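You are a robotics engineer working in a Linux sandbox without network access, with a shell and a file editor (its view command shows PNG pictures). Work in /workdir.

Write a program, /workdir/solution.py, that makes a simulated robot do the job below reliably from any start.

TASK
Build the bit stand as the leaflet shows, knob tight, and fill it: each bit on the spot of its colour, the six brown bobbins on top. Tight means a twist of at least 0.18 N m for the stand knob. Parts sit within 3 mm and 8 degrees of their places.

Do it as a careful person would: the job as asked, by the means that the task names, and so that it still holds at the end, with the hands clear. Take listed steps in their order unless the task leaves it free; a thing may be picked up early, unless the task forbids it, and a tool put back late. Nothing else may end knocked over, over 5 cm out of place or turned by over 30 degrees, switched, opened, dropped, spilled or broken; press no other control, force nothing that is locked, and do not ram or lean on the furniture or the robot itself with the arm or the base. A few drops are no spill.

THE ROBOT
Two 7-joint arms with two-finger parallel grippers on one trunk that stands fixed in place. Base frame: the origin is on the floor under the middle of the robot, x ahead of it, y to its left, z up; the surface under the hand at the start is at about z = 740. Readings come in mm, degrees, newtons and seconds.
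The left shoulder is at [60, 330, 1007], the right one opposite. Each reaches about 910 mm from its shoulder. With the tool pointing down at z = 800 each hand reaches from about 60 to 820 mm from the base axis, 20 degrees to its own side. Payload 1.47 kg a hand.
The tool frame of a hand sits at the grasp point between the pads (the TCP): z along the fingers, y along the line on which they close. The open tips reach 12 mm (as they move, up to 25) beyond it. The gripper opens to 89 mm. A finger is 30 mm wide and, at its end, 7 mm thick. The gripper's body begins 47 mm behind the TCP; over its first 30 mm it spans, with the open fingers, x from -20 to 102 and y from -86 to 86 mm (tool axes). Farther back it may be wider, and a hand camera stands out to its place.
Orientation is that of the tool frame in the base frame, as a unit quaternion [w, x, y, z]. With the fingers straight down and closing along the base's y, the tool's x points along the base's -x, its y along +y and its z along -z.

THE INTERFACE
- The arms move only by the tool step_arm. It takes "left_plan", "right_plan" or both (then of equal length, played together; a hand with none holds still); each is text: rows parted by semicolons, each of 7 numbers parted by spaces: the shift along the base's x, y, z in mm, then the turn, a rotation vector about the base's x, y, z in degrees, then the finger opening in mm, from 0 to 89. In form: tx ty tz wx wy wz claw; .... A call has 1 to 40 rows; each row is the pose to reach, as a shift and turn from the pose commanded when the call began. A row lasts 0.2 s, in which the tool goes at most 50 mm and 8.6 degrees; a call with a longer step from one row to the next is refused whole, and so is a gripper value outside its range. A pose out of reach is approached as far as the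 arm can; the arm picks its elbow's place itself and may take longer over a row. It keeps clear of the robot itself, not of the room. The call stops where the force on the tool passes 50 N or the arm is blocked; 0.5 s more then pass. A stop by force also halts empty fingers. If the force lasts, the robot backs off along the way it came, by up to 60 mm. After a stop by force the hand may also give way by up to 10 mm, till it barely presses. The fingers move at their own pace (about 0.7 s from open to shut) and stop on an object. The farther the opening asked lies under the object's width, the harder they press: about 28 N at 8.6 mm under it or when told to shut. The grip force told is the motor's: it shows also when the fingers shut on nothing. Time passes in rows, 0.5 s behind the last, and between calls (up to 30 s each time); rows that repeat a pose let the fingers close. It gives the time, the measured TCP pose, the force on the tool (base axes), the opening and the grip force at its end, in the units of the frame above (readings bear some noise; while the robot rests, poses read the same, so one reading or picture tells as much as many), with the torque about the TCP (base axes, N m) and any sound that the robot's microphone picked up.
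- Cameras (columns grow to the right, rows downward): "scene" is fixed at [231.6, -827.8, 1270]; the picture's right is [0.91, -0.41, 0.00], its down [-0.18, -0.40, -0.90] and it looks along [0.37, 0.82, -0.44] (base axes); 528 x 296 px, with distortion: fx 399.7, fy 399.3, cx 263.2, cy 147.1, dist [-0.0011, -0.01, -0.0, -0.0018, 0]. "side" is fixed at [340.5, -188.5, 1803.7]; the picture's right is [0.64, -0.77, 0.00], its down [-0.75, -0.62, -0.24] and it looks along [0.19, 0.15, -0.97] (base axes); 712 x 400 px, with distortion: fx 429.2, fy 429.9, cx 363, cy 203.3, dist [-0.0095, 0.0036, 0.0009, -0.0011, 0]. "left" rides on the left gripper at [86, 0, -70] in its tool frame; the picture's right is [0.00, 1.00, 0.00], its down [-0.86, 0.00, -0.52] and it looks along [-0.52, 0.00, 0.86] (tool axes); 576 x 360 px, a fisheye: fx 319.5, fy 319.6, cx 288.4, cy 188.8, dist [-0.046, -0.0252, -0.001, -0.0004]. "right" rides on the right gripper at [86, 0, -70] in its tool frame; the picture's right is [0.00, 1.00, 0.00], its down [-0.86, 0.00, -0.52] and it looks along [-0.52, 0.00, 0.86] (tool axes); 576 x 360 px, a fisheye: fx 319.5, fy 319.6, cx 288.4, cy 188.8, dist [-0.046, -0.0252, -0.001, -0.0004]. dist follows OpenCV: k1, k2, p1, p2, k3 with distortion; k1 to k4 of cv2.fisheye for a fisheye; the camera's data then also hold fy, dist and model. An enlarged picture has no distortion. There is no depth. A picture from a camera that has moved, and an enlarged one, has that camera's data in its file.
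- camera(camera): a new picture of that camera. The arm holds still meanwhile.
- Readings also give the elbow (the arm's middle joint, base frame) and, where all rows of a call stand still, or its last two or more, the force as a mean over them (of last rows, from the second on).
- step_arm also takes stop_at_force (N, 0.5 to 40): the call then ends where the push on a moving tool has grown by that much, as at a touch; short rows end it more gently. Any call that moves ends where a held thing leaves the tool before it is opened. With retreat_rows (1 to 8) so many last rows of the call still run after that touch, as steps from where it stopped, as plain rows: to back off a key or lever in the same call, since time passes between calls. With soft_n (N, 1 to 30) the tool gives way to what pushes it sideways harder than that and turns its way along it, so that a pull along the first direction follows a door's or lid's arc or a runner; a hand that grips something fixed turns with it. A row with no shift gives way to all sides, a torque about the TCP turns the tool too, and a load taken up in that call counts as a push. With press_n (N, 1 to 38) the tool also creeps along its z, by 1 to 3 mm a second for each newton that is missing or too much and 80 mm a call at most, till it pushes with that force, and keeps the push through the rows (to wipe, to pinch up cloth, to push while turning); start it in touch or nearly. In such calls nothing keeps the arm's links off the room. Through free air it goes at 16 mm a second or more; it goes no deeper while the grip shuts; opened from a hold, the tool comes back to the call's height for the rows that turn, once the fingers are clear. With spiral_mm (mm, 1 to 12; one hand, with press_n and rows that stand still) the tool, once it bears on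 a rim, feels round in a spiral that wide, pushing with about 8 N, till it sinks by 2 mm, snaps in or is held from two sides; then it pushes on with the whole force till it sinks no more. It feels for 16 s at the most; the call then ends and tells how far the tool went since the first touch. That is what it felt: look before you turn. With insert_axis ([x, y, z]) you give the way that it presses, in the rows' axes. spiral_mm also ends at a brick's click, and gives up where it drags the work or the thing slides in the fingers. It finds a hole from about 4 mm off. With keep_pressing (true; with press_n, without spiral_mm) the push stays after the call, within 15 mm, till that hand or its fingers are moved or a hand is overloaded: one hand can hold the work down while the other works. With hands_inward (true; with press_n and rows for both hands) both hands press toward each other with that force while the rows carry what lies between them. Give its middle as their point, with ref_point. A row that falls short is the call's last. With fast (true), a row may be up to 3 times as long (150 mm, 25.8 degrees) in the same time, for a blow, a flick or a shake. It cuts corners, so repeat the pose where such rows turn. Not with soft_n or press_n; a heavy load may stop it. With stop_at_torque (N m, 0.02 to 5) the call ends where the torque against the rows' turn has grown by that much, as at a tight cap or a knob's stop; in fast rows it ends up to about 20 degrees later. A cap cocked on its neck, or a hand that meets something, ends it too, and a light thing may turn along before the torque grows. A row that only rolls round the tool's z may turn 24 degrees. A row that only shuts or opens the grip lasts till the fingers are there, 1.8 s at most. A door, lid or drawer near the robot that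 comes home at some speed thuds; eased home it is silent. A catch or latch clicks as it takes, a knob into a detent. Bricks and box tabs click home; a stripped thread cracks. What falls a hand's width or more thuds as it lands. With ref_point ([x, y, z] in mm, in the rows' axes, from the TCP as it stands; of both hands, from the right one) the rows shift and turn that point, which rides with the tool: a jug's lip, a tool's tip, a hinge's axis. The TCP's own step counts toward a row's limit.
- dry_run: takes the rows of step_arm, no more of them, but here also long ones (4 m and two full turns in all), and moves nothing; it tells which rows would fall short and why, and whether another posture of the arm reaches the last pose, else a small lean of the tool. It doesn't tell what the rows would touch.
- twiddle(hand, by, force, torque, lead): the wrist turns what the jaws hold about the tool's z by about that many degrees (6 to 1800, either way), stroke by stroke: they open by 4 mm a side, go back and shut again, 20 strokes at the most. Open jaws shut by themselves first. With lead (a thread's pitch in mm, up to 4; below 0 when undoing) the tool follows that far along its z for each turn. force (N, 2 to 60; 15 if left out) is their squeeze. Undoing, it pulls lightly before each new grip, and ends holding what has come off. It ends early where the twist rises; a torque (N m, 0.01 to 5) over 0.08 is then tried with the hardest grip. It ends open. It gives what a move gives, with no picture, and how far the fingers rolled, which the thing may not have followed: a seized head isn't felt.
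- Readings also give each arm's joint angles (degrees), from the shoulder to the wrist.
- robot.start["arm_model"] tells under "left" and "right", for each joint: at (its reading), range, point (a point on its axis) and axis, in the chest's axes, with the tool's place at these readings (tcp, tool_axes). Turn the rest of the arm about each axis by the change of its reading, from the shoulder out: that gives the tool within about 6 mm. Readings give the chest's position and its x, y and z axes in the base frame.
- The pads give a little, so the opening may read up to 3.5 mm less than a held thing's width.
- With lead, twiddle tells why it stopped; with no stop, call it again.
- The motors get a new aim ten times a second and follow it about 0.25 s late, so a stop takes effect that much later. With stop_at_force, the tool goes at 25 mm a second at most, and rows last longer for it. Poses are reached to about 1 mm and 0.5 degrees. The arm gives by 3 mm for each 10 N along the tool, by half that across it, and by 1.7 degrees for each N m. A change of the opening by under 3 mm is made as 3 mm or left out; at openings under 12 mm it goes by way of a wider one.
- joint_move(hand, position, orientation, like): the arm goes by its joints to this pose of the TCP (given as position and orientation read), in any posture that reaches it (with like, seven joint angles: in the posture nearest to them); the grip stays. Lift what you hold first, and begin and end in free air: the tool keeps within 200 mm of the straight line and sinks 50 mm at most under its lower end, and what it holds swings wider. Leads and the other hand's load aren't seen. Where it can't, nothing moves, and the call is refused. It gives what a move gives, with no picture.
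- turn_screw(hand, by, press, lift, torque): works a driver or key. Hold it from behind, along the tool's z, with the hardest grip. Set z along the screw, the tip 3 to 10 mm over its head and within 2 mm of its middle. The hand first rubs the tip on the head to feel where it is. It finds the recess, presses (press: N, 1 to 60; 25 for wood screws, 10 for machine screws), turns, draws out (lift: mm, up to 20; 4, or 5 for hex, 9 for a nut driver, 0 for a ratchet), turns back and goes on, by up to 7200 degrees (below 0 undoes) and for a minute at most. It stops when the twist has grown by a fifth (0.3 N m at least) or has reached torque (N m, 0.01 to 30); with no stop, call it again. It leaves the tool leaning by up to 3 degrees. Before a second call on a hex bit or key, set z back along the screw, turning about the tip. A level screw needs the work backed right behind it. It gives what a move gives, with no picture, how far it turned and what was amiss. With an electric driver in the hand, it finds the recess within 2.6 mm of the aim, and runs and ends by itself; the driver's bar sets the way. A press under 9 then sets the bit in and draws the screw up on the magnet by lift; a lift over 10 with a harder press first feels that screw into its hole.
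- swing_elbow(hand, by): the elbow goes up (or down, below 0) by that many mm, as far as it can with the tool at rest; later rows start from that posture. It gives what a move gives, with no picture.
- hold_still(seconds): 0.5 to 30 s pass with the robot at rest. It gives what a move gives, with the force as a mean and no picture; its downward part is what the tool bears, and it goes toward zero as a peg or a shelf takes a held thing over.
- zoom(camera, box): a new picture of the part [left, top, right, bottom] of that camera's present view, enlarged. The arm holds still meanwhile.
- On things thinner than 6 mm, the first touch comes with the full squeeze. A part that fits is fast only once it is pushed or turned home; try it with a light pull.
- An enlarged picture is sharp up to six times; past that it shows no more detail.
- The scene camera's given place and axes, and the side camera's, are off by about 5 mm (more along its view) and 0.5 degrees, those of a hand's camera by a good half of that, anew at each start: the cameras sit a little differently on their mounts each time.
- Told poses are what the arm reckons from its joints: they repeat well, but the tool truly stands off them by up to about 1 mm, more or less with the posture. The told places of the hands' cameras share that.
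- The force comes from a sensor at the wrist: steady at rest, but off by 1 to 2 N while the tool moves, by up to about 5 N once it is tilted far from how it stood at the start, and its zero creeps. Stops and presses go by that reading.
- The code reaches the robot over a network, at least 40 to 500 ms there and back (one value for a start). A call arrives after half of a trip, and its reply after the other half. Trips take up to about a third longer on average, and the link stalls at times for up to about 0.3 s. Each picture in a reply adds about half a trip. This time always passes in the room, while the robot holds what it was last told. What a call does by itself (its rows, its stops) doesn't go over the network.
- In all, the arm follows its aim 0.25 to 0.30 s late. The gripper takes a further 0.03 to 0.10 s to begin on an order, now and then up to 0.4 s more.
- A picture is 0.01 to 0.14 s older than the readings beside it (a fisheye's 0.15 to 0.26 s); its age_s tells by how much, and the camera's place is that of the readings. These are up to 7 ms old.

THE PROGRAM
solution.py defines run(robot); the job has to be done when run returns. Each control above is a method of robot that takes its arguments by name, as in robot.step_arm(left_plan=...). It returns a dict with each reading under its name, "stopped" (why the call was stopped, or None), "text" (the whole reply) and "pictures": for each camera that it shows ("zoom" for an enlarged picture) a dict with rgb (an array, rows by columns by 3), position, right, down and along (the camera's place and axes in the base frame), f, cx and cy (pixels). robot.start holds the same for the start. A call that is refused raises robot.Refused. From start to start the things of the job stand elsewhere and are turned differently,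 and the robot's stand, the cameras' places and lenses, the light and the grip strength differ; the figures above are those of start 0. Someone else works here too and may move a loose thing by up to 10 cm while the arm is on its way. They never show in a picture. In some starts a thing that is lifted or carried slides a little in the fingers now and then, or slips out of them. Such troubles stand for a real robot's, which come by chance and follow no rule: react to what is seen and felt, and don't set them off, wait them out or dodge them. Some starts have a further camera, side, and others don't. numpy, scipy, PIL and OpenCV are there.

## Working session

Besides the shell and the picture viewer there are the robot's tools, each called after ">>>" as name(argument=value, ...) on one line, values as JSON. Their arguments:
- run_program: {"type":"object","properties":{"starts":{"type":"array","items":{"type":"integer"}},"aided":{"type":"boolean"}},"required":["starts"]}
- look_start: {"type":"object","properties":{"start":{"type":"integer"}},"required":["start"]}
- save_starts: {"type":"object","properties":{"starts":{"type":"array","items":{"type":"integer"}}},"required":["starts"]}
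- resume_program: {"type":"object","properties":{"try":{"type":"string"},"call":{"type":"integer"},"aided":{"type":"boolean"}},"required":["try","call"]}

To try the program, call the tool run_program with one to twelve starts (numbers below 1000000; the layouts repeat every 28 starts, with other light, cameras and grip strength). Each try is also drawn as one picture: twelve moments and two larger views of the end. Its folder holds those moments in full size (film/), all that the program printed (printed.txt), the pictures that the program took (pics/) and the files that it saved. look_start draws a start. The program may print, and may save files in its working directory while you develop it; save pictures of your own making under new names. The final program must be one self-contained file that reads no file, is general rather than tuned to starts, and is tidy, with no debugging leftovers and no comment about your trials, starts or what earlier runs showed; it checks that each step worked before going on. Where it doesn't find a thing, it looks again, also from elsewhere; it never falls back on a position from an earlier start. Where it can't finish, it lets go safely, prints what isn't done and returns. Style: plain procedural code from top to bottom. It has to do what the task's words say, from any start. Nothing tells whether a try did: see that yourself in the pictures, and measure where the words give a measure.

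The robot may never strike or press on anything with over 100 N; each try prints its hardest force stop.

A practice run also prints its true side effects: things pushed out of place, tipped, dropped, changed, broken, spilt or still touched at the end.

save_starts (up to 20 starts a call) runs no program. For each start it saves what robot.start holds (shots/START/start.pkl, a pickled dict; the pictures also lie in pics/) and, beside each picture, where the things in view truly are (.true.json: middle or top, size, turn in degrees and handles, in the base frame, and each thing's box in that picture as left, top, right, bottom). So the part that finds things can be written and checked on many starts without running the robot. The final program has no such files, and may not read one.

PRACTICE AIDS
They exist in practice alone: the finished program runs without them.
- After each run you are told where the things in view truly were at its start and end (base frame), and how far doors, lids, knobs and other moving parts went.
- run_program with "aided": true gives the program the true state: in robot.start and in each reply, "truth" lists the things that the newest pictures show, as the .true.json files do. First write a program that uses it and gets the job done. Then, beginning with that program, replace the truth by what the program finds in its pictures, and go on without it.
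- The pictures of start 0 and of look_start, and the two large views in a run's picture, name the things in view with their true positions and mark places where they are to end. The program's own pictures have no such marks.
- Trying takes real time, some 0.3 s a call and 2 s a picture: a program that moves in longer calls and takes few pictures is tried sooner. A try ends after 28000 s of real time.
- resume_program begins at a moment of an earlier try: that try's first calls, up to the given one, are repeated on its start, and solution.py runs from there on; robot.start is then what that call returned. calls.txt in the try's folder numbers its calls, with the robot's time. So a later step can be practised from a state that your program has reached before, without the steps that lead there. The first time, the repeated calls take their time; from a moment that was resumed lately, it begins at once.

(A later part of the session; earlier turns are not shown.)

```bash
cd /workdir && cat src/f_survey.py src/g_plan.py
```

```text
# ---------------------------------------------------------------- looking around

SURVEY = [(x, y) for xs, y in (((510, 730), -350), ((730, 510), -120), ((510, 730), 110), ((730, 510), 340)) for x in xs]
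OUTSKIRTS = [(400, -500), (620, -540), (380, -260), (380, -40), (380, 200), (400, 440), (620, 520)]


def peer(hand, target, span, aside=0.0, back=0.0):
    """A picture of the target from above, or from as near to that as the arm gets."""
    outward = unit(flat(target - shoulder(hand)))
    for retreat in back + np.array([0, 50, -50, 100, -100, 160, 230]):
        p, R = camera_pose(at_height(target, 1085) + aside * np.cross(UP, outward) - retreat * outward, target, outward)
        p[2] = max(p[2], CRUISE)
        if postures(hand, p, R)[1][0] > 12:
            travel(hand, p, R)
            return look(hand, target, span)
    raise Setback("a place is out of sight")


def nearer_hand(point):
    """The hand on the side of this point, unless it is full."""
    hand = "left" if point[1] > -10 else "right"
    return other(hand) if rig.grip and rig.grip.hand == hand else hand


def open_for_view(hand):
    if rig.claw[hand] < 80:
        rise(hand)
        set_claw(hand, 89)
    return hand


def overview(places, shift=(0, 0)):
    views = []
    for place in places:
        target = at_height(np.r_[np.add(place, shift), 0], TABLE + 10)
        try:
            views.append(peer(open_for_view(nearer_hand(target)), target, 285))
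        except Setback as setback:
            print("skipping a view:", setback)
    return views


def stereo(target, span, hand=None):
    hand = open_for_view(hand or nearer_hand(target))
    return [peer(hand, target, span, aside + world.chance.normal(0, 25 * world.doubt), 25) for aside in (-70, 70)]


def calibrate_on_fingers(hand):
    """Finds how the camera sits from its pictures of the fingers; gives (view, points on the fingers, their pixels)."""
    peer(hand, np.array([480, 0.6 * shoulder(hand)[1], TABLE]), 100)
    marks = []
    for width in (24, 60):
        set_claw(hand, width)
        view = look(hand, placed(Record(p=pose(hand)[0], R=pose(hand)[1]), 8 * UP), width + 45)
        view.clear[:] = 1
        shape, p, R = finger_shape(opening(hand)), view.tcp, view.tool
        if not marks:
            p, R, _ = fit([view], shape, p, R, freedom((4, 4, 4), axes=R))
        p, R, score = fit([view], shape, p, R, freedom((1, 1, 1), (0.4, 0.4, 0.4), R))
        if score < 0.25:
            raise Setback(f"the {hand} camera does not show its fingers")
        points = grid([-15, 15], [-width / 2, width / 2], [-10, 22]).reshape(-1, 3)
        marks.append((view, view.tcp + points @ view.tool.T, project(view, p + points @ R.T)))
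        if len(marks) == 1:
            rig.offset[hand] = np.r_[(view.eye - p) @ R - CAMERA_AT, turn_between(CAMERA_AXES, R.T @ view.axes.T)]
    return marks


def calibrate_on_base(hand, finger_marks):
    """Refines how the camera sits with pictures of the base at three rolls of the wrist, and learns the wood's colour."""
    base, marks = world.base, []
    R = frame(0.4 * unit(flat(base.p - shoulder(hand))) - UP, UP)
    open_for_view(hand)
    for roll in (0, 110, -110):
        travel(hand, base.p - 225 * R[:, 2], R @ spin(roll))
        view = look(hand, base.p, 180)
        seen, turned, score = fit([view], BASE_SHAPE, base.p, base.R, freedom((2.5, 2.5, 2.5), (0.3, 0.3, 0.7)))
        if score < 0.4:
            raise Setback("the base is not where it was")
        marks.append((view, project(view, seen + BASE_SOCKETS @ turned.T)))

    def misses(x):
        sockets = base.p + x[6:9] + BASE_SOCKETS @ (base.R @ spin(x[9])).T
        return np.concatenate([(project(mounted(view, x[:6]), sockets) - pixels).ravel() for view, pixels in marks]
                              + [0.5 * (project(mounted(view, x[:6]), points) - pixels).ravel() for view, points, pixels in finger_marks])
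    solution = least_squares(misses, np.r_[rig.offset[hand], np.zeros(4)])
    if np.sqrt(np.mean(solution.fun ** 2)) > 1.5:
        raise Setback(f"the {hand} camera's pictures do not agree")
    rig.offset[hand] = solution.x[:6]
    rig.wood[hand] = rig.wood[hand] + np.median(colours_at([mounted(view) for view, _ in marks], base.p + ring(35, 0)), 0)
    return base.p[2] + solution.x[8]


def get_bearings():
    """Calibrates both hand cameras and maps the table."""
    finger_marks = {hand: calibrate_on_fingers(hand) for hand in HANDS}
    views = overview(SURVEY, world.chance.normal(0, 40 * world.doubt, 2))
    find_base(views, TABLE + MAT_THICKNESS + BASE_THICKNESS)
    top = np.mean([calibrate_on_base(hand, finger_marks[hand]) for hand in reversed(HANDS)])
    views = [mounted(view) for view in views]
    find_base(views, top)
    find_furnishings(views)
    take_stock(views)


def take_stock(views):
    """Replaces what was known of the loose parts in these views by what they show."""
    wanted = {job.kind for job in world.jobs if not job.done}
    seen = [part for part in detect(views, wanted) if not any(same_place(part, done) for done in fitted() if done.kind == part.kind)]
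    for part in seen:
        floor = np.vstack(bodies(part))
        gap = np.min(floor[:, 2] - ground(floor))
        part.p = part.p - UP * gap * (gap < 2.5)
    unseen = [part for part in world.parts if not showing_whole(views, part.p, 25) and not any(same_place(part, new) for new in seen)]
    world.parts = sorted(seen + unseen, key=lambda part: -part.score)
    return seen


def loose_parts():
    """The surest guesses, as many of each kind as are still to be fitted."""
    left = [job.kind for job in world.jobs if not job.done]
    return [part for kind in set(left) for part in [part for part in world.parts if part.kind == kind][:left.count(kind)]]


def locate(kind):
    """Finds a loose part of this kind and measures its pose; searches ever wider if it is not where it was."""
    searches = [(SURVEY, 40), (OUTSKIRTS, 20)]
    for _ in range(12):
        guesses = [part for part in loose_parts() if part.kind == kind and (part.score > 0.55 or len(searches) < 2)]
        if guesses and (world.last_seen is None or length(flat(guesses[0].p - world.last_seen)) < 50):
            guess, world.last_seen = guesses[0], None
            seen = take_stock(stereo(guess.p - 10 * flat(guess.R[:, 2]), 150))
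            seen = [part for part in seen if part.kind == kind and part.score > 0.55 and length(flat(part.p - guess.p)) < 40]
            if seen:
                return seen[0]
            world.parts = [part for part in world.parts if part is not guess]
            if guess.score > 0.58:
                world.last_seen = guess.p
        elif world.last_seen is not None:
            take_stock(stereo(at_height(world.last_seen, world.table), 290))
            world.last_seen = None
        elif searches:
            places, scatter = searches.pop(0)
            take_stock(overview(places, world.chance.normal(0, scatter, 2)))
    raise Setback(f"no loose {kind} part is in sight")


# ---------------------------------------------------------------- what the hand must keep clear of

FINGER_BOXES = np.array([  # from and to along the tool's x, y (outward from the pad) and z
    [-16, 16, 0, 7, -15.5, 25], [-8, 8, 7, 14, -15.5, 17], [-15, 15, 2, 18, -47, -15], [-8, 8, 2, 31, -47, -18], [-9, 9, 2, 52, -60, -34]])
BODY_BOXES = np.array([
    [-26, 26, 0, 54, -80, -45], [-41, 41, 0, 58, -290, -78], [-56, -30, 0, 16, -120, -77], [73, 118, 0, 18, -106, -58], [38, 93, 0, 18, -125, -85]])
FINGER_GAP = 2.5  # on each side of a part while the hand is open


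def skin(profile, centre=(0, 0), spacing=4.0):
    """Points all over the flank of a turned body."""
    heights, radii = np.transpose(profile)
    levels = np.linspace(heights[0], heights[-1], int(np.ptp(heights) / spacing) + 2)
    return np.vstack([ring(r, z, centre, int(2 * np.pi * r / spacing) + 2) for z, r in zip(levels, np.interp(levels, heights, radii))])


def posts_skin(feet):
    return np.vstack([skin([(foot[2] + 6, 4.9), (foot[2] + SOCKET_HEIGHT, 4.9)], foot, 6.5) for foot in feet])


def slab_rim(size, spacing):
    points = grid(*(np.linspace(-side / 2, side / 2, int(side / spacing)) for side in size), [0]).reshape(-1, 3)
    return points[(np.abs(points[:, :2]) >= np.array(size) / 2).any(1)]


SKINS = {kind: [skin(profile) for profile in profiles] for kind, profiles in PROFILES.items()}
SKINS["tier"][0] = np.vstack([ring(45, -46, count=50), ring(45, -35, count=70), posts_skin(TIER_SOCKETS - 46 * UP)])
BASE_SKIN = np.vstack([ring(90, -1, count=140), posts_skin(BASE_SOCKETS), skin([(0, 4), (ROD_HEIGHT, 4)])])
LEAFLET_SKIN = grid(np.r_[0:40:8, 40:298:16], np.linspace(-210, 210, 43), [3]).reshape(-1, 3)


def fitted():
    """The parts that are on the stand, with their poses in the base frame of the robot."""
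    return [out_of(world.base.p, world.base.R, job) for job in world.jobs if job.done]


def obstacles(without=None):
    """Points on everything near the table. Beyond the mat's ends there may be clutter, except right around the part left out."""
    clutter = placed(world.mat, grid(np.arange(-260, 200, 18), np.r_[-560:-400:18, 416:580:18], [20]).reshape(-1, 3))
    points = [clutter if without is None else clutter[length(flat(clutter - without.p)) > 60]]
    points += [placed(world.base, BASE_SKIN), placed(world.mat, slab_rim(MAT_SIZE, 8))]
    points += [placed(rack, np.vstack([slab_rim(rack.size, 5), posts_skin(rack.posts)])) for rack in world.racks]
    points += [placed(part, np.vstack(SKINS[part.kind])) for part in fitted() + loose_parts() if part is not without]
    if world.leaflet:
        points.append(placed(world.leaflet, LEAFLET_SKIN))
    return np.vstack(points)


def hand_boxes(width):
    """The hand as boxes on one side of its middle, with the fingers anywhere from open to shut on this width."""
    fingers = FINGER_BOXES + np.array([0, 0, width / 2, width / 2 + FINGER_GAP, 0, 0])
    return np.vstack([fingers, BODY_BOXES]).reshape(-1, 3, 2)


def ground_gap(p, R, width):
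    """For rows of tool poses, how far the hand stays above the ground."""
    boxes = hand_boxes(width)
    tips = [(side * (12 + 4 * np.sin(a)), y, 21 + 4 * np.cos(a)) for side in (-1, 1) for y in boxes[0, 1] for a in (0, 0.52, 1.05, 1.57)]
    points = np.vstack([tips] + [grid(*box).reshape(-1, 3) for box in boxes[1:]])
    points = np.vstack([points, points * [1, -1, 1]])
    points = p[:, None] + points @ R.transpose(0, 2, 1)
    gaps = points[..., 2] - world.base.p[2]
    low = gaps < 5
    gaps[low] = points[low, 2] - ground(points[low])
    return gaps.min(1)


def air_merit(p, R, width, points):
    """For rows of tool poses, 0 to 3 by how far the hand stays from these points as it comes down; minus infinity if it grazes one."""
    gaps = np.full(len(p), 6.0)
    for box in hand_boxes(width):
        corners = p[:, None] + grid(box[0], [-box[1, 1], box[1, 1]], box[2]).reshape(-1, 3) @ R.transpose(0, 2, 1)
        near = points[(points > corners.min((0, 1)) - 6).all(1) & (points < corners.max((0, 1)) + [6, 6, 40]).all(1)]
        rows = np.flatnonzero(gaps > 0)
        local = ((near - p[rows, None]) @ R[rows]).astype(np.float32)
        for lift in (0, 11, 22, 35):
            x, y, z = np.moveaxis(local - lift * R[rows, None, 2].astype(np.float32), 2, 0)
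            squares = sum(np.maximum(np.abs(v - np.float32(ends.mean())) - np.float32(np.ptp(ends) / 2), 0) ** 2
                          for v, ends in zip((x, np.abs(y), z), box))
            gaps[rows] = np.minimum(gaps[rows], np.sqrt(squares.min(1, initial=36)))
    return np.where(gaps > 0.6, 3 * np.sqrt(gaps / 6), -np.inf)


def reach_merit(hand, p, R):
    """For rows of tool poses, 0 to 1 by how freely the arm gets there from cruising height; minus infinity where it cannot."""
    if len(p) == 0:
        return np.zeros(0)
    joints, spare = postures(hand, np.vstack([p, above(hand, p, R)]), np.vstack([R, R]))
    spare = spare.reshape(2, -1).min(0)
    smooth = np.abs(joints[:len(p)] - joints[len(p):]).max(1) < 75
    return np.where((spare > 8) & smooth, np.minimum(spare, 25) / 25, -np.inf)


def pose_merit(hand, p, R, width, points, fall):
    """For rows of tool poses, how well the open hand fits there, if need be this much higher; minus infinity where it does not."""
    lift = np.maximum(1 - ground_gap(p, R, width), 0)
    p = p + np.outer(lift, UP)
    merit = np.where((R[:, 2, 2] < -0.35) & (lift <= fall), 0, -np.inf)
    rows = np.flatnonzero(merit == 0)
    merit[rows] = reach_merit(hand, p[rows], R[rows])
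    for rows in np.array_split(np.flatnonzero(merit >= 0), np.sum(merit >= 0) // 60 + 1):
        if len(rows):
            merit[rows] += air_merit(p[rows], R[rows], width, points)
    return merit - lift / 3, p


# ---------------------------------------------------------------- choosing grips and places
# A grip is the pose of a part in the tool's frame. At a lean of 0 the tool points down the part's axis;
# at a lean above 0 the part's lower end points to the camera's side.

FITTING_LEANS = {"spacer": (25, 30, 35), "tier": (0, 10, 20), "knob": (0,)} | {colour: (20, 25, 30, 35) for colour in HEADS}
CARRYING_LEANS = np.arange(-165, 181, 15)
PAD_SPOTS = grid([-13, -11, -9, -6, 0, 6, 9, 11, 13], [0], [22, 21, 20, 18.5, 17, 14]).reshape(-1, 3)
ROLLS = np.r_[0:360:15, -7.5, 7.5, -22.5, 22.5, 172.5, 187.5, 157.5, 202.5]


def grip_of(kind, lean, spot=(-11, 0, 18.5), station=0.0):
    """The grip in which the pads' spot bears on the part this far above its waist."""
    R = turn([0, 180 + lean, 0])
    return Record(kind=kind, p=spot - station * R[:, 2], R=R, lean=lean, station=station, width=2 * SHANK if station else girth(kind))


def tool_poses(p, R, grip):
    """The tool poses that hold the gripped part at rows of poses."""
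    R = R @ grip.R.T
    return p - R @ grip.p, R


def grasps(hand, part, leans, stations=(0.0,)):
    """The ways to pick the part up, as (merit, grip, tool position, tool rotation); the best one for each lean and station."""
    ends = (1, -1) if part.kind == "spacer" else (1,)
    rolls = np.vstack([frame(end * part.R[:, 2], [1e-3, 2e-4, -1]) @ spin(ROLLS) for end in ends])
    others, found = obstacles(without=part), []
    for station in stations:
        own = SKINS[part.kind][1 if station else 0] if station or part.kind == "tier" else np.empty((0, 3))
        points = np.vstack([others, placed(part, own)])
        grips, R = zip(*[(grip, roll @ grip.R.T) for grip in (grip_of(part.kind, lean, 17 * UP, station) for lean in leans) for roll in rolls])
        R, touch = np.array(R), part.p + station * part.R[:, 2]
        reach = np.where((R[:, 2, 2] < -0.4) & (np.abs(R[:, 2, 1]) < 0.55), 0, -np.inf)
        reach[reach == 0] = reach_merit(hand, touch - R[reach == 0] @ (17 * UP), R[reach == 0])
        for lean in leans:
            rows = [i for i, grip in enumerate(grips) if grip.lean == lean and reach[i] >= 0]
            i, k = grid(rows, range(len(PAD_SPOTS))).reshape(-1, 2).astype(int).T
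            p = touch - np.einsum("nij,nj->ni", R[i], PAD_SPOTS[k])
            overlap = np.minimum(np.array([15, 23.5]) - np.abs(PAD_SPOTS[k][:, ::2]), 9)
            merit = reach[i] - np.sum(6 / overlap, 1) - 2 * np.abs(R[i, 2, 1]) - 1.5 * (station != 0) + world.chance.normal(0, world.doubt, len(i))
            rows = np.flatnonzero(ground_gap(p, R[i], grips[0].width) > 0.6)
            if len(rows):
                merit = merit[rows] + air_merit(p[rows], R[i[rows]], grips[0].width, points)
                best = rows[merit.argmax()]
                if merit.max() > -np.inf:
                    found.append((merit.max(), grip_of(part.kind, lean, PAD_SPOTS[k[best]], station), p[best], R[i[best]]))
    return found


def best_fitting(hand, job, grip, without=None):
    """The best way to hold the gripped part in its place on the stand, as (merit, tool position, tool rotation)."""
    seat = out_of(world.base.p, world.base.R, job)
    angles = np.arange(0, 360, 10)
    p, R = tool_poses(seat.p, seat.R @ spin(angles), grip)
    points = obstacles(without)
    merit, p = pose_merit(hand, p, R, grip.width, points, 10)
    if job.kind == "tier":
        merit += 2 * (angles % 60 == 0)
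    if job.kind in HEADS:
        mouth = seat.p + (SOCKET_HEIGHT - WAIST[job.kind]) * UP
        high = points[points[:, 2] > mouth[2] + 5] - mouth
        sight = unit(p + R @ CAMERA_AT - mouth)
        misses = np.sqrt(np.maximum(length(high) ** 2 - np.maximum(sight @ high.T, 0) ** 2, 0)).min(1, initial=8)
        merit += 3 * (misses / 8 - 1)
    return merit.max(), p[merit.argmax()], R[merit.argmax()]


def free_spots(part):
    """Some roomy spots on and before the mat, the best first, with their merits; those near the part count for more."""
    points = obstacles(without=part)
    spots = placed(world.mat, grid(np.arange(-235, 126, 30), np.arange(-270, 271, 30), [0]).reshape(-1, 3))
    room = np.array([length(flat(points - spot)).min() for spot in spots]) - (part.kind == "tier") * 30
    free = (room > 42) & (ground(spots) < world.mat.p[2] + 1)
    spots, merit = spots[free], np.minimum(room[free], 60) / 30 - length(flat(spots[free] - part.p)) / 300
    chosen = []
    for i in np.argsort(-merit):
        if len(chosen) < 8 and all(length(spots[i] - spots[k]) > 70 for k in chosen):
            chosen.append(i)
    if not chosen:
        raise Setback("there is no free place to put a part down")
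    return spots[chosen], merit[chosen]


def resting_places(part, hands):
    """Free places and poses in which the part is easy to pick up anew with one of these hands, as rows of (merit, p, R)."""
    points, (spots, merit) = obstacles(without=part), free_spots(part)
    angles = np.arange(0, 360, 20)
    attitudes = [(frame(heading(angles), UP), 30, 0)] * (part.kind != "tier")
    attitudes += [(spin(angles), FITTING_LEANS[part.kind][0], 3)] * (part.kind in SEATS)
    places = []
    for R, lean, bonus in attitudes:
        i, k = grid(range(len(spots)), range(len(R))).reshape(-1, 2).astype(int).T
        p = at_height(spots[i], (ground(spots[i]) + depth_below(part.kind, R[k, :, 2]))[:, None])
        grip = grip_of(part.kind, lean)
        ease = np.max([pose_merit(hand, *tool_poses(p, R[k] @ spin(180), grip), grip.width, points, 2)[0] for hand in hands], 0)
        if bonus:
            ease = np.repeat(ease.reshape(-1, len(R)).max(1), len(R))
        total = merit[i] + ease + bonus
        places += [(total[n], p[n], R[k[n]] @ spin(roll)) for n in np.argsort(-total)[:40] if total[n] > -np.inf for roll in (0, 180)]
    if not places:
        raise Setback("there is no free place to put a part down")
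    return tuple(map(np.array, zip(*places)))


def best_resting(hand, places, grip, without=None):
    """The best way to put the gripped part down, as (merit, tool position, tool rotation)."""
    grip = changed(grip, R=frame(grip.R[:, 2], np.cross([0, 1, 0], grip.R[:, 2])))
    p, R = tool_poses(places[1], places[2], grip)
    merit, p = pose_merit(hand, p, R, grip.width, obstacles(without), 15)
    merit += places[0]
    return merit.max(), p[merit.argmax()], R[merit.argmax()]


def plan_fitting(part, job):
    """The hands that can fit the part, and the best grasp that serves for that as it lies, if any."""
    hands, choices = set(), []
    for hand in HANDS:
        merits = {lean: best_fitting(hand, job, grip_of(part.kind, lean, (-9 * (lean > 0), 0, 17)), part)[0] for lean in FITTING_LEANS[part.kind]}
        leans = [lean for lean, merit in merits.items() if merit > -np.inf]
        if leans:
            hands.add((max(merits.values()), hand))
            choices += [(merit + merits[grip.lean], hand, grip, p, R) for merit, grip, p, R in grasps(hand, part, leans)]
    if not hands:
        raise Setback(f"no hand can reach the place of the {job.name}")
    return [hand for merit, hand in hands if merit > max(hands)[0] - 1.5], max(choices, key=lambda choice: choice[0], default=None)


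def plan_shifting(part, places):
    """The best grasp with which the part can be put down in one of these places, if any; by a bit's shank if its head is hemmed in."""
    rated = []
    for stations in ([0], [-12, -19, -27])[:1 + (part.kind in HEADS)]:
        choices = [(merit, hand, *rest) for hand in HANDS for merit, *rest in grasps(hand, part, CARRYING_LEANS, stations)]
        choices.sort(key=lambda choice: -choice[0])
        for merit, hand, grip, p, R in choices[:20]:
            ease = best_resting(hand, places, grip, part)[0]
            if ease > -np.inf:
                rated.append((merit + ease, hand, grip, p, R))
            if len(rated) >= 8 and part.kind in HEADS:
                break
        if rated and choices[0][0] > -1:
            break
    return max(rated, key=lambda choice: choice[0], default=None)
```

```bash
cd /workdir && cat src/h_act.py src/i_job.py; cat trial.py dev.py build.py solution.py
```

```text
# ---------------------------------------------------------------- picking up and putting down

def aligned(R, axis, wanted):
    """The rotation R, turned by the least amount that brings the axis onto the wanted one."""
    return Rotation.align_vectors([wanted], [axis])[0].as_matrix() @ R


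def middle(part):
    return part.p - 16 * part.R[:, 2] * (part.kind not in ("spacer", "knob"))


def span_of(kind):
    return 130 if kind == "tier" else 72


def pick(part, hand, grip, p, R):
    """Measures the part once more from the hand's own posture, grips it, and lifts it."""
    park(other(hand))
    rise(hand)
    set_claw(hand, grip.width + 2 * FINGER_GAP)
    world.parts = [known for known in world.parts if known is not part]
    world.last_seen = part.p
    if (R @ grip.R)[:, 2] @ part.R[:, 2] < 0:
        part = changed(part, R=part.R @ turn([180, 0, 0]))
    asides = p + 45 * UP + np.outer([35, -35, 0], R[:, 1])
    room = pose_merit(hand, asides, np.array([R] * 3), grip.width, obstacles(part), 0)[0] - [0, 0, 3]
    travel(hand, asides[room.argmax()], R)
    views, seen = [], part
    for height in (25, 24):
        views.append(look(hand, middle(seen), span_of(part.kind)))
        ways = np.vstack([freedom((2.5, 2.5, 1)), freedom(turns=(4, 4, 2 * (part.kind == "tier")), axes=seen.R)])
        seen = refit(views, seen, ways)
        if seen.score < 0.4 or length(seen.p - part.p) > 7:
            world.parts.append(changed(part, score=0.6))
            raise Setback(f"the {part.kind} part is not where it was")
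        tool = aligned(R, part.R[:, 2], seen.R[:, 2])
        glide(hand, seen.p - tool @ grip.p + height * UP, tool)
    world.parts.append(changed(seen, score=0.6))
    short = 24 - feel_down(hand, 24)
    if short > max(1.5, 22 - (grip.p + grip.station * grip.R[:, 2])[2]):
        raise Setback(f"the fingers met something beside the {part.kind} part")
    held = within(*pose(hand), seen)
    held.p[1] = -grip.station * held.R[1, 2]
    set_claw(hand, 0)
    world.parts.pop()
    rig.grip = changed(grip, hand=hand, p=held.p, R=held.R)
    nudge(hand, 50 * UP)
    check_grip()


def held_part(view):
    return out_of(view.tcp, view.tool, rig.grip)


def check_grip(view=None):
    """Makes sure that the part is still in the fingers, and measures how it sits there."""
    grip = rig.grip
    if opening(grip.hand) < grip.width - 7:
        raise Setback(f"the {grip.kind} part is not in the fingers")
    view = view or look(grip.hand, middle(out_of(*pose(grip.hand), grip)), span_of(grip.kind))
    part = held_part(view)
    for shift, tilt in ((1, 3), (4, 12)):
        seen = refit([view], part, across_sight(view, part, shift, tilt))
        if seen.score > 0.45:
            break
    if seen.score < 0.3:
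        raise Setback(f"the {grip.kind} part is not to be seen in the fingers")
    if grip.kind in HEADS and not grip.station:
        ways = np.vstack([freedom((0, 0.5, 0), axes=view.tool), freedom(turns=(1.5, 1.5, 0), axes=seen.R)])
        seen.p, seen.R, _ = fit([view], SHAPES[grip.kind][:1], seen.p, seen.R, ways, bodies(seen)[1:], scales=(1, 0.3))
    held = within(view.tcp, view.tool, seen)
    rig.grip = changed(grip, p=held.p, R=held.R)


def release():
    """Opens the fingers a little; gives the part as it was let go."""
    part = out_of(*pose(rig.grip.hand), rig.grip)
    set_claw(part.hand, part.width + 2 * FINGER_GAP)
    rig.grip, world.last_seen = None, part.p
    return part


def put_down(places):
    hand = rig.grip.hand
    merit, p, R = best_resting(hand, places, rig.grip)
    if merit == -np.inf:
        raise Setback(f"the {rig.grip.kind} part cannot be put down as it is held")
    travel(hand, p + 35 * UP, R)
    check_grip()
    feel_down(hand, 37, force=2)
    part = release()
    world.parts.insert(0, Record(kind=part.kind, p=part.p, R=part.R, score=0.9))
    rise(hand)


def let_go():
    """After a setback: sets down what a hand may still hold, as it is, and takes the hands up."""
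    if rig.grip:
        hand, kind = rig.grip.hand, rig.grip.kind
        world.last_seen = pose(hand)[0]
        if opening(hand) > rig.grip.width - 7:
            try:
                rise(hand)
                spot = free_spots(changed(rig.grip, p=pose(hand)[0]))[0][0]
                R = pose(hand)[1] if kind in SEATS else frame(-UP, spot - shoulder(hand))
                travel(hand, at_height(spot, world.table + 110), R)
            except Setback as setback:
                print("setting it down right here:", setback)
            feel_down(hand, pose(hand)[0][2] - world.table - 20, force=2)
            release()
        rig.grip = None
    for hand in HANDS:
        rise(hand)


# ---------------------------------------------------------------- fitting parts to the stand

def seat_of(job):
    return out_of(world.base.p, world.base.R, job)


def upright_at(waist, R):
    """The tool pose, near the rotation R, that holds the part upright with its waist at this point."""
    R = aligned(R, R @ rig.grip.R[:, 2], UP)
    return waist - R @ rig.grip.p, R


def screens_in(view, but=None):
    parts = [part for part in fitted() if part.kind != but] + ([held_part(view)] if rig.grip else [])
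    return [body for part in parts for body in bodies(part)] + [placed(world.base, ROD_SHAPE[0][0])] * (but != "rod")


def sight_socket(views, job, mount):
    """The pose of the base or tier from these views."""
    shape, but = (SHAPES["tier"], "tier") if job.kind == "brown" else (BASE_SHAPE, None)
    p, R, score = fit(views, shape, mount.p, mount.R, freedom((2, 2, 0.8), (0, 0, 1)), screens_in(views[-1], but))
    if score < 0.35:
        raise Setback("the stand is not where it was")
    return Record(p=p, R=R)


def insert_bit(job, R):
    """Steers the held bit's tip over its socket by sight, and lowers it in."""
    hand, waist = rig.grip.hand, WAIST[job.kind]
    mount = [part for part in fitted() if part.kind == "tier"][0] if job.kind == "brown" else world.base
    foot = (seat_of(job).p - (waist + 0.3) * UP - mount.p) @ mount.R
    mouth = placed(mount, foot) + SOCKET_HEIGHT * UP
    travel(hand, *upright_at(mouth + (waist + 42) * UP, R))
    first = look(hand, mouth + 25 * UP, 150)
    check_grip(first)
    mount = sight_socket([first], job, mount)
    mouth = placed(mount, foot) + SOCKET_HEIGHT * UP
    glide(hand, *upright_at(mouth + (waist + 25) * UP, R))
    feel_down(hand, 20)
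    for attempt in range(10):
        view = look(hand, mouth + 18 * UP, 80)
        check_grip(view)
        if attempt == 0:
            mount = sight_socket([first, view], job, mount)
            mouth = placed(mount, foot) + SOCKET_HEIGHT * UP
        ways = freedom((0.7, 0.7, 0), axes=frame(mouth - view.eye))
        mouth = fit([view], socket_shape(-SOCKET_HEIGHT * UP), mouth, np.eye(3), ways, bodies(held_part(view)), (1, 0.3))[0]
        p, tool = upright_at(mouth + (waist + 4) * UP, R)
        miss = mouth - placed(held_part(view), -waist * UP)
        if length(flat(miss)) > 0.5 + 0.05 * attempt or length(turn_between(view.tool, tool)) > 1.5:
            glide(hand, pose(hand)[0] + p - view.tcp, turn(turn_between(view.tool, tool)) @ pose(hand)[1])
            continue
        if feel_down(hand, 13 - miss[2]) + miss[2] > 4:
            return
        view = look(hand, mouth + 18 * UP, 80)
        check_grip(view)
        tip = placed(held_part(view), -waist * UP)
        ray = unit(tip - view.eye)
        rig.grip.p += np.clip((mouth - tip)[2] / ray[2] + world.chance.normal(0, 0.15 * attempt), -4, 4) * ray @ view.tool
        nudge(hand, 4 * UP)
    raise Setback(f"the {job.name} does not go into its socket")


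def find_rod(job, R):
    """Sights the top of the rod from two sides, past the held part; gives where it is."""
    hand, top = rig.grip.hand, world.base.p + ROD_HEIGHT * UP
    p, R = upright_at(top + (WAIST[job.kind] + 22) * UP, R)
    stations = p - unit(flat(R[:, 0])) * (55 if job.kind == "tier" else 10) + np.outer([-50, -25, 0, 25, 50], R[:, 1])
    stations = stations[postures(hand, stations, np.array([R] * 5))[1] > 5][:4]
    if len(stations) < 2:
        raise Setback("the rod cannot be sighted from here")
    travel(hand, stations[0], R)
    views = [look(hand, top - 15 * UP, 70)]
    glide(hand, stations[-1], R)
    views.append(look(hand, top - 15 * UP, 70))
    screens = [body for part in fitted() if part.kind in SEATS for body in bodies(part)]
    foot, _, score = fit(views, ROD_SHAPE, world.base.p, np.eye(3), freedom((2.5, 2.5, 1)), screens)
    if score < 0.35:
        raise Setback("the stand is not where it was")
    return foot + ROD_HEIGHT * UP


def set_on_rod(job, R):
    """Brings the held part's hole down over the top of the rod; tells how far the rod went in."""
    hand, top = rig.grip.hand, find_rod(job, R)
    glide(hand, *upright_at(top + (WAIST[job.kind] + 15) * UP, R))
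    check_grip()
    glide(hand, *upright_at(top + (WAIST[job.kind] + 6) * UP, R))
    glide(hand, *upright_at(top + (WAIST[job.kind] + 5) * UP, R))
    feel_down(hand, 20)
    return lambda: (top - placed(out_of(*pose(hand), rig.grip), -WAIST[job.kind] * UP))[2]


def slide_down_rod(job, R):
    hand = rig.grip.hand
    depth = set_on_rod(job, R)
    if depth() < 5:
        play(hand, np.zeros((2, 6)), press_n=8, spiral_mm=5, insert_axis=[0, 0, -1])
    if depth() < 5:
        raise Setback(f"the {job.name} does not go onto the rod")
    feel_down(hand, ROD_HEIGHT - SEATS[job.kind] - depth() + 1, force=6, soft_n=4)


def screw_on_knob(job, R):
    hand = rig.grip.hand
    depth = set_on_rod(job, R)
    print("knob depth", depth())
    for _ in range(3):
        reply = command("twiddle", hand=hand, by=1800, force=15, torque=0.06, lead=1.25)
        print("knob depth", depth(), {k: v for k, v in reply.items() if not k.startswith(("left", "right", "pict", "chest"))})
        if reply["stopped"]:
            break
    set_claw(hand, 0)
    play(hand, np.zeros((5, 6)), press_n=15)
    play(hand, np.outer(np.arange(1, 31), [0, 0, 0, 0, 0, -2]), press_n=15, stop_at_torque=0.28)
    print(rig.readings[hand + "_moment"])


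def seen_in_place(views, job):
    """The part as these views show it at its place on the stand, or None if it is not there."""
    seat = seat_of(job)
    ways = np.vstack([freedom((1, 1, 2.5)), freedom(turns=(1.5, 1.5, 6 * (job.kind == "tier")))])
    screens = [body for part in fitted() if part.kind == "tier" for body in bodies(part)] if job.kind == "knob" and False else []
    if job.kind in HEADS:
        screens = [solid([(-1, 4.9), (SOCKET_HEIGHT, 4.9)]) + seat.p - WAIST[job.kind] * UP]
    seen = refit(views, seat, ways, screens)
    print("in place", job.name, seen.p - seat.p, seen.R[:, 2], seen.score)
    if seen.score > 0.4 and length(flat(seen.p - seat.p)) < 3.5 and abs(seen.p - seat.p)[2] < 3:
        return seen


def fit_part(job):
    """Puts the held part in its place, lets go, and looks whether it is there."""
    hand = rig.grip.hand
    merit, _, R = best_fitting(hand, job, rig.grip)
    if merit == -np.inf:
        raise Setback(f"the {job.name} cannot be fitted as it is held")
    {"spacer": slide_down_rod, "tier": slide_down_rod, "knob": screw_on_knob}.get(job.kind, insert_bit)(job, R)
    release()
    views = []
    for lift in (12, 30):
        nudge(hand, lift * UP)
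        views.append(look(hand, middle(seat_of(job)), span_of(job.kind)))
    rise(hand)
    seen = seen_in_place(views, job)
    if not seen:
        raise Setback(f"the {job.name} is not in its place")
    if job.kind == "tier":
        job.R = spin(azimuth(world.base.R.T @ seen.R[:, 0]))
    job.done = True


# ---------------------------------------------------------------- the job

def list_jobs():
    """The leaflet's steps, each with the pose of its part in the base's own frame."""
    jobs = [Record(kind=colour, name=colour + " bit", p=BASE_SOCKETS[SPOTS.index(colour)] + 0.3 * UP) for colour in LOWER_BITS]
    jobs += [Record(kind=kind, name=kind, p=height * UP) for kind, height in SEATS.items()]
    jobs += [Record(kind="brown", name="brown bobbin", p=foot + (SEATS["tier"] + 0.3) * UP) for foot in TIER_SOCKETS]
    return [changed(job, p=job.p + WAIST[job.kind] * UP, R=np.eye(3), done=False) for job in jobs]


def work_on(job):
    """One round of a job: its part is either fitted, or laid out so that it can be gripped for fitting."""
    part = locate(job.kind)
    hands, grasp = plan_fitting(part, job)
    if grasp:
        pick(part, *grasp[1:])
        return fit_part(job)
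    places = resting_places(part, hands)
    grasp = plan_shifting(part, places)
    if not grasp:
        raise Setback(f"the {job.name} is hemmed in")
    pick(part, *grasp[1:])
    put_down(places)


def do_job(job):
    world.doubt, world.last_seen = 0.0, None
    for _ in range(10):
        try:
            work_on(job)
        except Setback as setback:
            print(f"{job.name}: {setback}")
            world.doubt = min(world.doubt + 0.3, 1.5)
            let_go()
        if job.done:
            return True
    return False


def run(robot):
    connect(robot)
    rig.grip = None
    world.jobs, world.parts, world.doubt, world.chance = list_jobs(), [], 0.0, np.random.default_rng(0)
    get_bearings()
    for job in world.jobs[:13]:
        do_job(job)
    tier, bobbins = world.jobs[11], world.jobs[13:]
    for job in bobbins:
        job.p = tier.R @ job.p
    for job in sorted(bobbins, key=lambda job: -seat_of(job).p[0]):
        do_job(job)
    for hand in HANDS:
        park(hand)
    for job in world.jobs:
        if not job.done:
            print("not done:", job.name)
"dev wrapper around main: logs, keeps annotated pictures and a pickle of state per call"
import sys; sys.path.insert(0,'/workdir')
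from dev import *
import dev, main as M, copy
OPT={}
def nice(x):
    if isinstance(x,M.Record): return '<'+' '.join(f'{k}={nice(v) if k!="R" else nice(v[:,2])}' for k,v in vars(x).items() if k in('kind','p','R','score','lean','station','hand'))+'>'
    if isinstance(x,(list,tuple)): return '['+', '.join(nice(v) for v in x[:8])+']'
    if isinstance(x,float): return '%.2f'%x
    if isinstance(x,np.ndarray) and x.shape==(3,3): return 'z'+str(x[:,2])
    return str(x)
def hook(robot):
    depth=[0]; pend=[]
    def flush():
        while pend:
            v,name=pend.pop(0); keep(name,v.dbg); del v.dbg
    look0=M.look
    def look(hand,target,span,**k):
        v=look0(hand,target,span,**k); v.n=robot.n; v.box=[rgb_of(v)]; v.name=f'{robot.n:04d}_{sys._getframe(1).f_code.co_name}'; save(v); return v
    def save(v):
        os.makedirs('dbg',exist_ok=True); cv2.imwrite(f'dbg/{v.name}.jpg',v.box[0],[cv2.IMWRITE_JPEG_QUALITY,85])
    M.look=look
    fit0=M.fit
    def fit(views,shape,p,R,ways,screens=(),scales=(1,.3,.1)):
        r=fit0(views,shape,p,R,ways,screens,scales); who=sys._getframe(1).f_code.co_name
        if who=='refit': who=sys._getframe(2).f_code.co_name
        if who not in('detect','find_tier','<genexpr>','find_slab','find_leaflet'):
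            print(f'      fit {who} n{[v.n for v in views][-3:]} d{r[0]-p} t{M.turn_between(R,r[1])} s{r[2]:.2f}')
            v=views[-1]; v.k=getattr(v,'k',0)+1; draw(v,shape,r[0],r[1],v.box[0],[(0,255,0),(0,0,255),(255,255,0),(255,0,255)][(v.k-1)%4],screens); save(v)
        return r
    M.fit=fit
    def wrap(name,after=None):
        f=getattr(M,name)
        def g(*a,**k):
            t=time.time(); r=f(*a,**k); 
            if after: after(r,a,time.time()-t)
            return r
        setattr(M,name,g)
    def stock(r,a,t):
        print(f'   stock {t:.1f}s',' '.join(f'{p.kind}{p.score*100:.0f}@{p.p[0]:.0f},{p.p[1]:.0f},{p.p[2]:.0f}/{p.R[2,2]:.1f}' for p in r if p.score>.55))
        for v in a[0]:
            for p in r:
                if p.score>.55: draw(v,M.SHAPES[p.kind],p.p,p.R,v.box[0])
            save(v)
    wrap('take_stock',stock)
    wrap('plan_fitting',lambda r,a,t:print(f'   plan_fitting {t:.1f}s',nice(a[0]),nice(r)))
    wrap('plan_shifting',lambda r,a,t:print(f'   plan_shifting {t:.1f}s',nice(r)))
    wrap('check_grip',lambda r,a,t:print('      grip',nice(M.rig.grip)))
    wrap('calibrate_on_base',lambda r,a,t:print('   cal',a[0],M.rig.offset[a[0]],M.rig.wood[a[0]],r))
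    w0=M.work_on
    def work_on(job):
        print(f'=== {job.name} call {robot.n} t{M.rig.readings["t"]:.0f} real {time.time()-T0:.0f} cpu {time.process_time():.0f}')
        os.makedirs('state',exist_ok=True); pickle.dump((vars(M.world),{k:v for k,v in vars(M.rig).items() if k in('offset','wood','claw','grip')}),open(f'state/{robot.n}.pkl','wb'))
        return w0(job)
    M.work_on=work_on
def run(robot):
    global T0; T0=time.time()
    robot=begin(robot); hook(robot)
    try: (OPT.get('main') or M.run)(robot)
    except Exception: print(traceback.format_exc())
    print(f'END calls {robot.n} real {time.time()-T0:.0f} cpu {time.process_time():.0f}')
"dev harness: logs calls, keeps views"
import sys,os,time,pickle,traceback
import numpy as np,cv2
import main as M
from off import draw,rgb_of
np.set_printoptions(precision=2,suppress=True,linewidth=220)
class Proxy:
    def __init__(s,r): s._r=r; s.start=r.start; s.Refused=r.Refused; s.n=0; s.verbose=True
    def __getattr__(s,name):
        f=getattr(s._r,name)
        def g(**k):
            t=time.time(); s.n+=1
            try: r=f(**k)
            except s.Refused as e:
                print(f'   #{s.n} {name} REFUSED {e}'); raise
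            h=k.get('hand') or k.get('camera') or ('left' if 'left_plan' in k else 'right' if 'right_plan' in k else None)
            if name not in('zoom','hold_still','camera','dry_run') and s.verbose:
                o={a:b for a,b in k.items() if a not in('hand','left_plan','right_plan','orientation','like','position')}
                n=k[h+'_plan'].count(';')+1 if name=='step_arm' else ''
                print(f"   #{s.n} {name} {h[0]}{n} {o or ''} t{r['t']:.0f} p{np.array(r[h+'_position'])} w{r[h+'_grip_width']} g{r[h+'_gripper_force']} F{np.array(r[h+'_ft_force'])} J{np.array(r[h+'_joint angles']).round().astype(int)}",('STOP '+str(r['stopped'])) if r['stopped'] else '', '|'.join(l for l in r['text'].split('\n') if not l.startswith(('left_','right_','t:','chest')))[:400])
            return r
        return g
def begin(robot):
    tag=os.path.basename(os.getcwd())
    sys.stdout=open('log.txt','w',buffering=1)
    return Proxy(robot)
def keep(name,im):
    os.makedirs('dbg',exist_ok=True); keep.n=getattr(keep,'n',0)+1
    cv2.imwrite(f'dbg/{keep.n:03d}_{name}.jpg',im,[cv2.IMWRITE_JPEG_QUALITY,90])
NAME={'barrel stone':'pink','bullet stone':'orange','ball stone':'blue','cup stone':'green','saucer stone':'grey','felt cone':'white','rubber point':'black','bristle wheel':'yellow','flap wheel':'red','buffing wheel':'purple','sanding bobbin':'brown'}
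def true_pose(t):
    a=np.radians(t['yaw']-90); tl=np.radians(t['tilt']); z=np.array([np.cos(a)*np.sin(tl),np.sin(a)*np.sin(tl),np.cos(tl)])
    return np.array(t['centre'])-z*t['size'][2]/2,M.frame(z)
def truths(s):
    import glob,json
    seen={}
    for f in glob.glob(f'/workdir/shots/{s}/**/*.true.json',recursive=True):
        d=json.load(open(f))
        for t in (d if isinstance(d,list) else d['things']): seen[t['name'],tuple(t['centre'])]=t
    return list(seen.values())
def start_no(): return int(os.path.basename(os.getcwd()).split('start')[1].split('_')[0])
import glob
open('/workdir/main.py','w').write(''.join(open(f).read() for f in sorted(glob.glob('/workdir/src/[a-z]_*.py'))))
import sys; sys.path.insert(0,'/workdir')
from trial import run
```

```bash
cd /workdir && python build.py && python -c "import trial"
```

```text
(no output)
```

>>> run_program(starts=[0,2])

```text
start 0: the program ran to its end; ended at 4976 s after 3123 calls; force stops 0; side effects: bs bobbin0 is still touched; pressed on parts with the arm or base; pressed on parts drawer16 with the arm or base; picture: runs/012_start0/film.png
truly, at the start (base frame, mm): bit stand base middle [615.0, -40.0, 809.0], turned -90.0 degrees; barrel stone middle [554.0, 76.0, 757.0], turned 167.0 degrees; bullet stone middle [590.0, 103.0, 759.0], turned -130.0 degrees; ball stone middle [751.0, 193.0, 754.0], turned -73.0 degrees; cup stone middle [734.0, -34.0, 755.0], turned -76.0 degrees; saucer stone middle [683.0, 159.0, 760.0], turned -172.0 degrees; felt cone middle [725.0, 283.0, 756.0], turned 85.0 degrees; rubber point middle [758.0, 103.0, 755.0], turned -151.0 degrees; bristle wheel middle [624.0, 259.0, 763.0], turned -147.0 degrees; flap wheel middle [578.0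, 304.0, 758.0], turned 150.0 degrees; buffing wheel middle [720.0, 142.0, 760.0], turned 78.0 degrees; turned spacer middle [534.0, -290.0, 764.0], turned -26.0 degrees; upper tier middle [493.0, -209.0, 778.0], turned 89.0 degrees; sanding bobbin middle [621.0, 104.0, 759.0], turned 147.0 degrees; sanding bobbin middle [589.0, -175.0, 755.0], turned 33.0 degrees; sanding bobbin middle [686.0, -279.0, 755.0], turned 21.0 degrees
truly, at the end (base frame, mm): bit stand base middle [614.0, -36.0, 809.0], turned -108.0 degrees; barrel stone middle [330.0, 106.0, 748.0], turned -149.0 degrees; bullet stone middle [589.0, 102.0, 759.0], turned -133.0 degrees; ball stone middle [574.0, -89.0, 792.0], turned 35.0 degrees; cup stone middle [614.0, -102.0, 791.0], turned 63.0 degrees; saucer stone middle [360.0, -45.0, 760.0], turned -157.0 degrees; felt cone middle [386.0, 234.0, 747.0], turned -30.0 degrees; rubber point middle [692.0, 87.0, 755.0], turned -111.0 degrees; bristle wheel middle [652.0, 18.0, 791.0], turned -137.0 degrees; flap wheel middle [377.0, 59.0, 749.0], turned -129.0 degrees; buffing wheel middle [723.0, 176.0, 760.0], turned -70.0 degrees; turned spacer middle [559.0, -316.0, 764.0], turned -13.0 degrees; upper tier middle [614.0, -36.0, 799.0], turned 75.0 degrees; sanding bobbin middle [619.0, 105.0, 809.0], turned 144.0 degrees; sanding bobbin middle [587.0, -176.0, 755.0], turned 33.0 degrees; sanding bobbin middle [684.0, -280.0, 755.0], turned 21.0 degrees

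start 2: the program ran to its end; ended at 4842 s after 2925 calls; force stops 0; side effects: none; picture: runs/012_start2/film.png
truly, at the start (base frame, mm): bit stand base middle [620.0, -40.0, 809.0], turned -90.0 degrees; barrel stone middle [689.0, 116.0, 757.0], turned 14.0 degrees; bullet stone middle [745.0, -25.0, 755.0], turned 89.0 degrees; ball stone middle [616.0, 270.0, 758.0], turned -169.0 degrees; cup stone middle [592.0, 95.0, 774.0], turned -90.0 degrees; saucer stone middle [744.0, 98.0, 760.0], turned -87.0 degrees; felt cone middle [750.0, 202.0, 756.0], turned -152.0 degrees; rubber point middle [557.0, 168.0, 755.0], turned -72.0 degrees; bristle wheel middle [710.0, 217.0, 759.0], turned -66.0 degrees; flap wheel middle [585.0, 305.0, 758.0], turned -174.0 degrees; buffing wheel middle [718.0, 149.0, 760.0], turned -88.0 degrees; turned spacer middle [491.0, -310.0, 764.0], turned -163.0 degrees; upper tier middle [520.0, -220.0, 778.0], turned 107.0 degrees; sanding bobbin middle [684.0, -155.0, 755.0], turned -178.0 degrees; sanding bobbin middle [731.0, -163.0, 755.0], turned 168.0 degrees; sanding bobbin middle [741.0, -323.0, 755.0], turned -6.0 degrees
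truly, at the end (base frame, mm): bit stand base middle [575.0, -60.0, 809.0], turned -87.0 degrees; barrel stone middle [392.0, 155.0, 748.0], turned 150.0 degrees; bullet stone middle [594.0, -74.0, 776.0], turned -97.0 degrees; ball stone middle [385.0, -90.0, 745.0], turned -139.0 degrees; cup stone middle [313.0, 0.0, 745.0], turned -157.0 degrees; saucer stone middle [362.0, -41.0, 760.0], turned -155.0 degrees; felt cone middle [369.0, 64.0, 747.0], turned -134.0 degrees; rubber point middle [359.0, 197.0, 746.0], turned -33.0 degrees; bristle wheel middle [710.0, 217.0, 759.0], turned -66.0 degrees; flap wheel middle [586.0, 305.0, 758.0], turned -174.0 degrees; buffing wheel middle [716.0, 152.0, 760.0], turned -87.0 degrees; turned spacer middle [383.0, -278.0, 755.0], turned -161.0 degrees; upper tier middle [570.0, -224.0, 778.0], turned 90.0 degrees; sanding bobbin middle [684.0, -155.0, 755.0], turned -178.0 degrees; sanding bobbin middle [731.0, -163.0, 755.0], turned 168.0 degrees; sanding bobbin middle [742.0, -323.0, 755.0], turned -6.0 degrees
```

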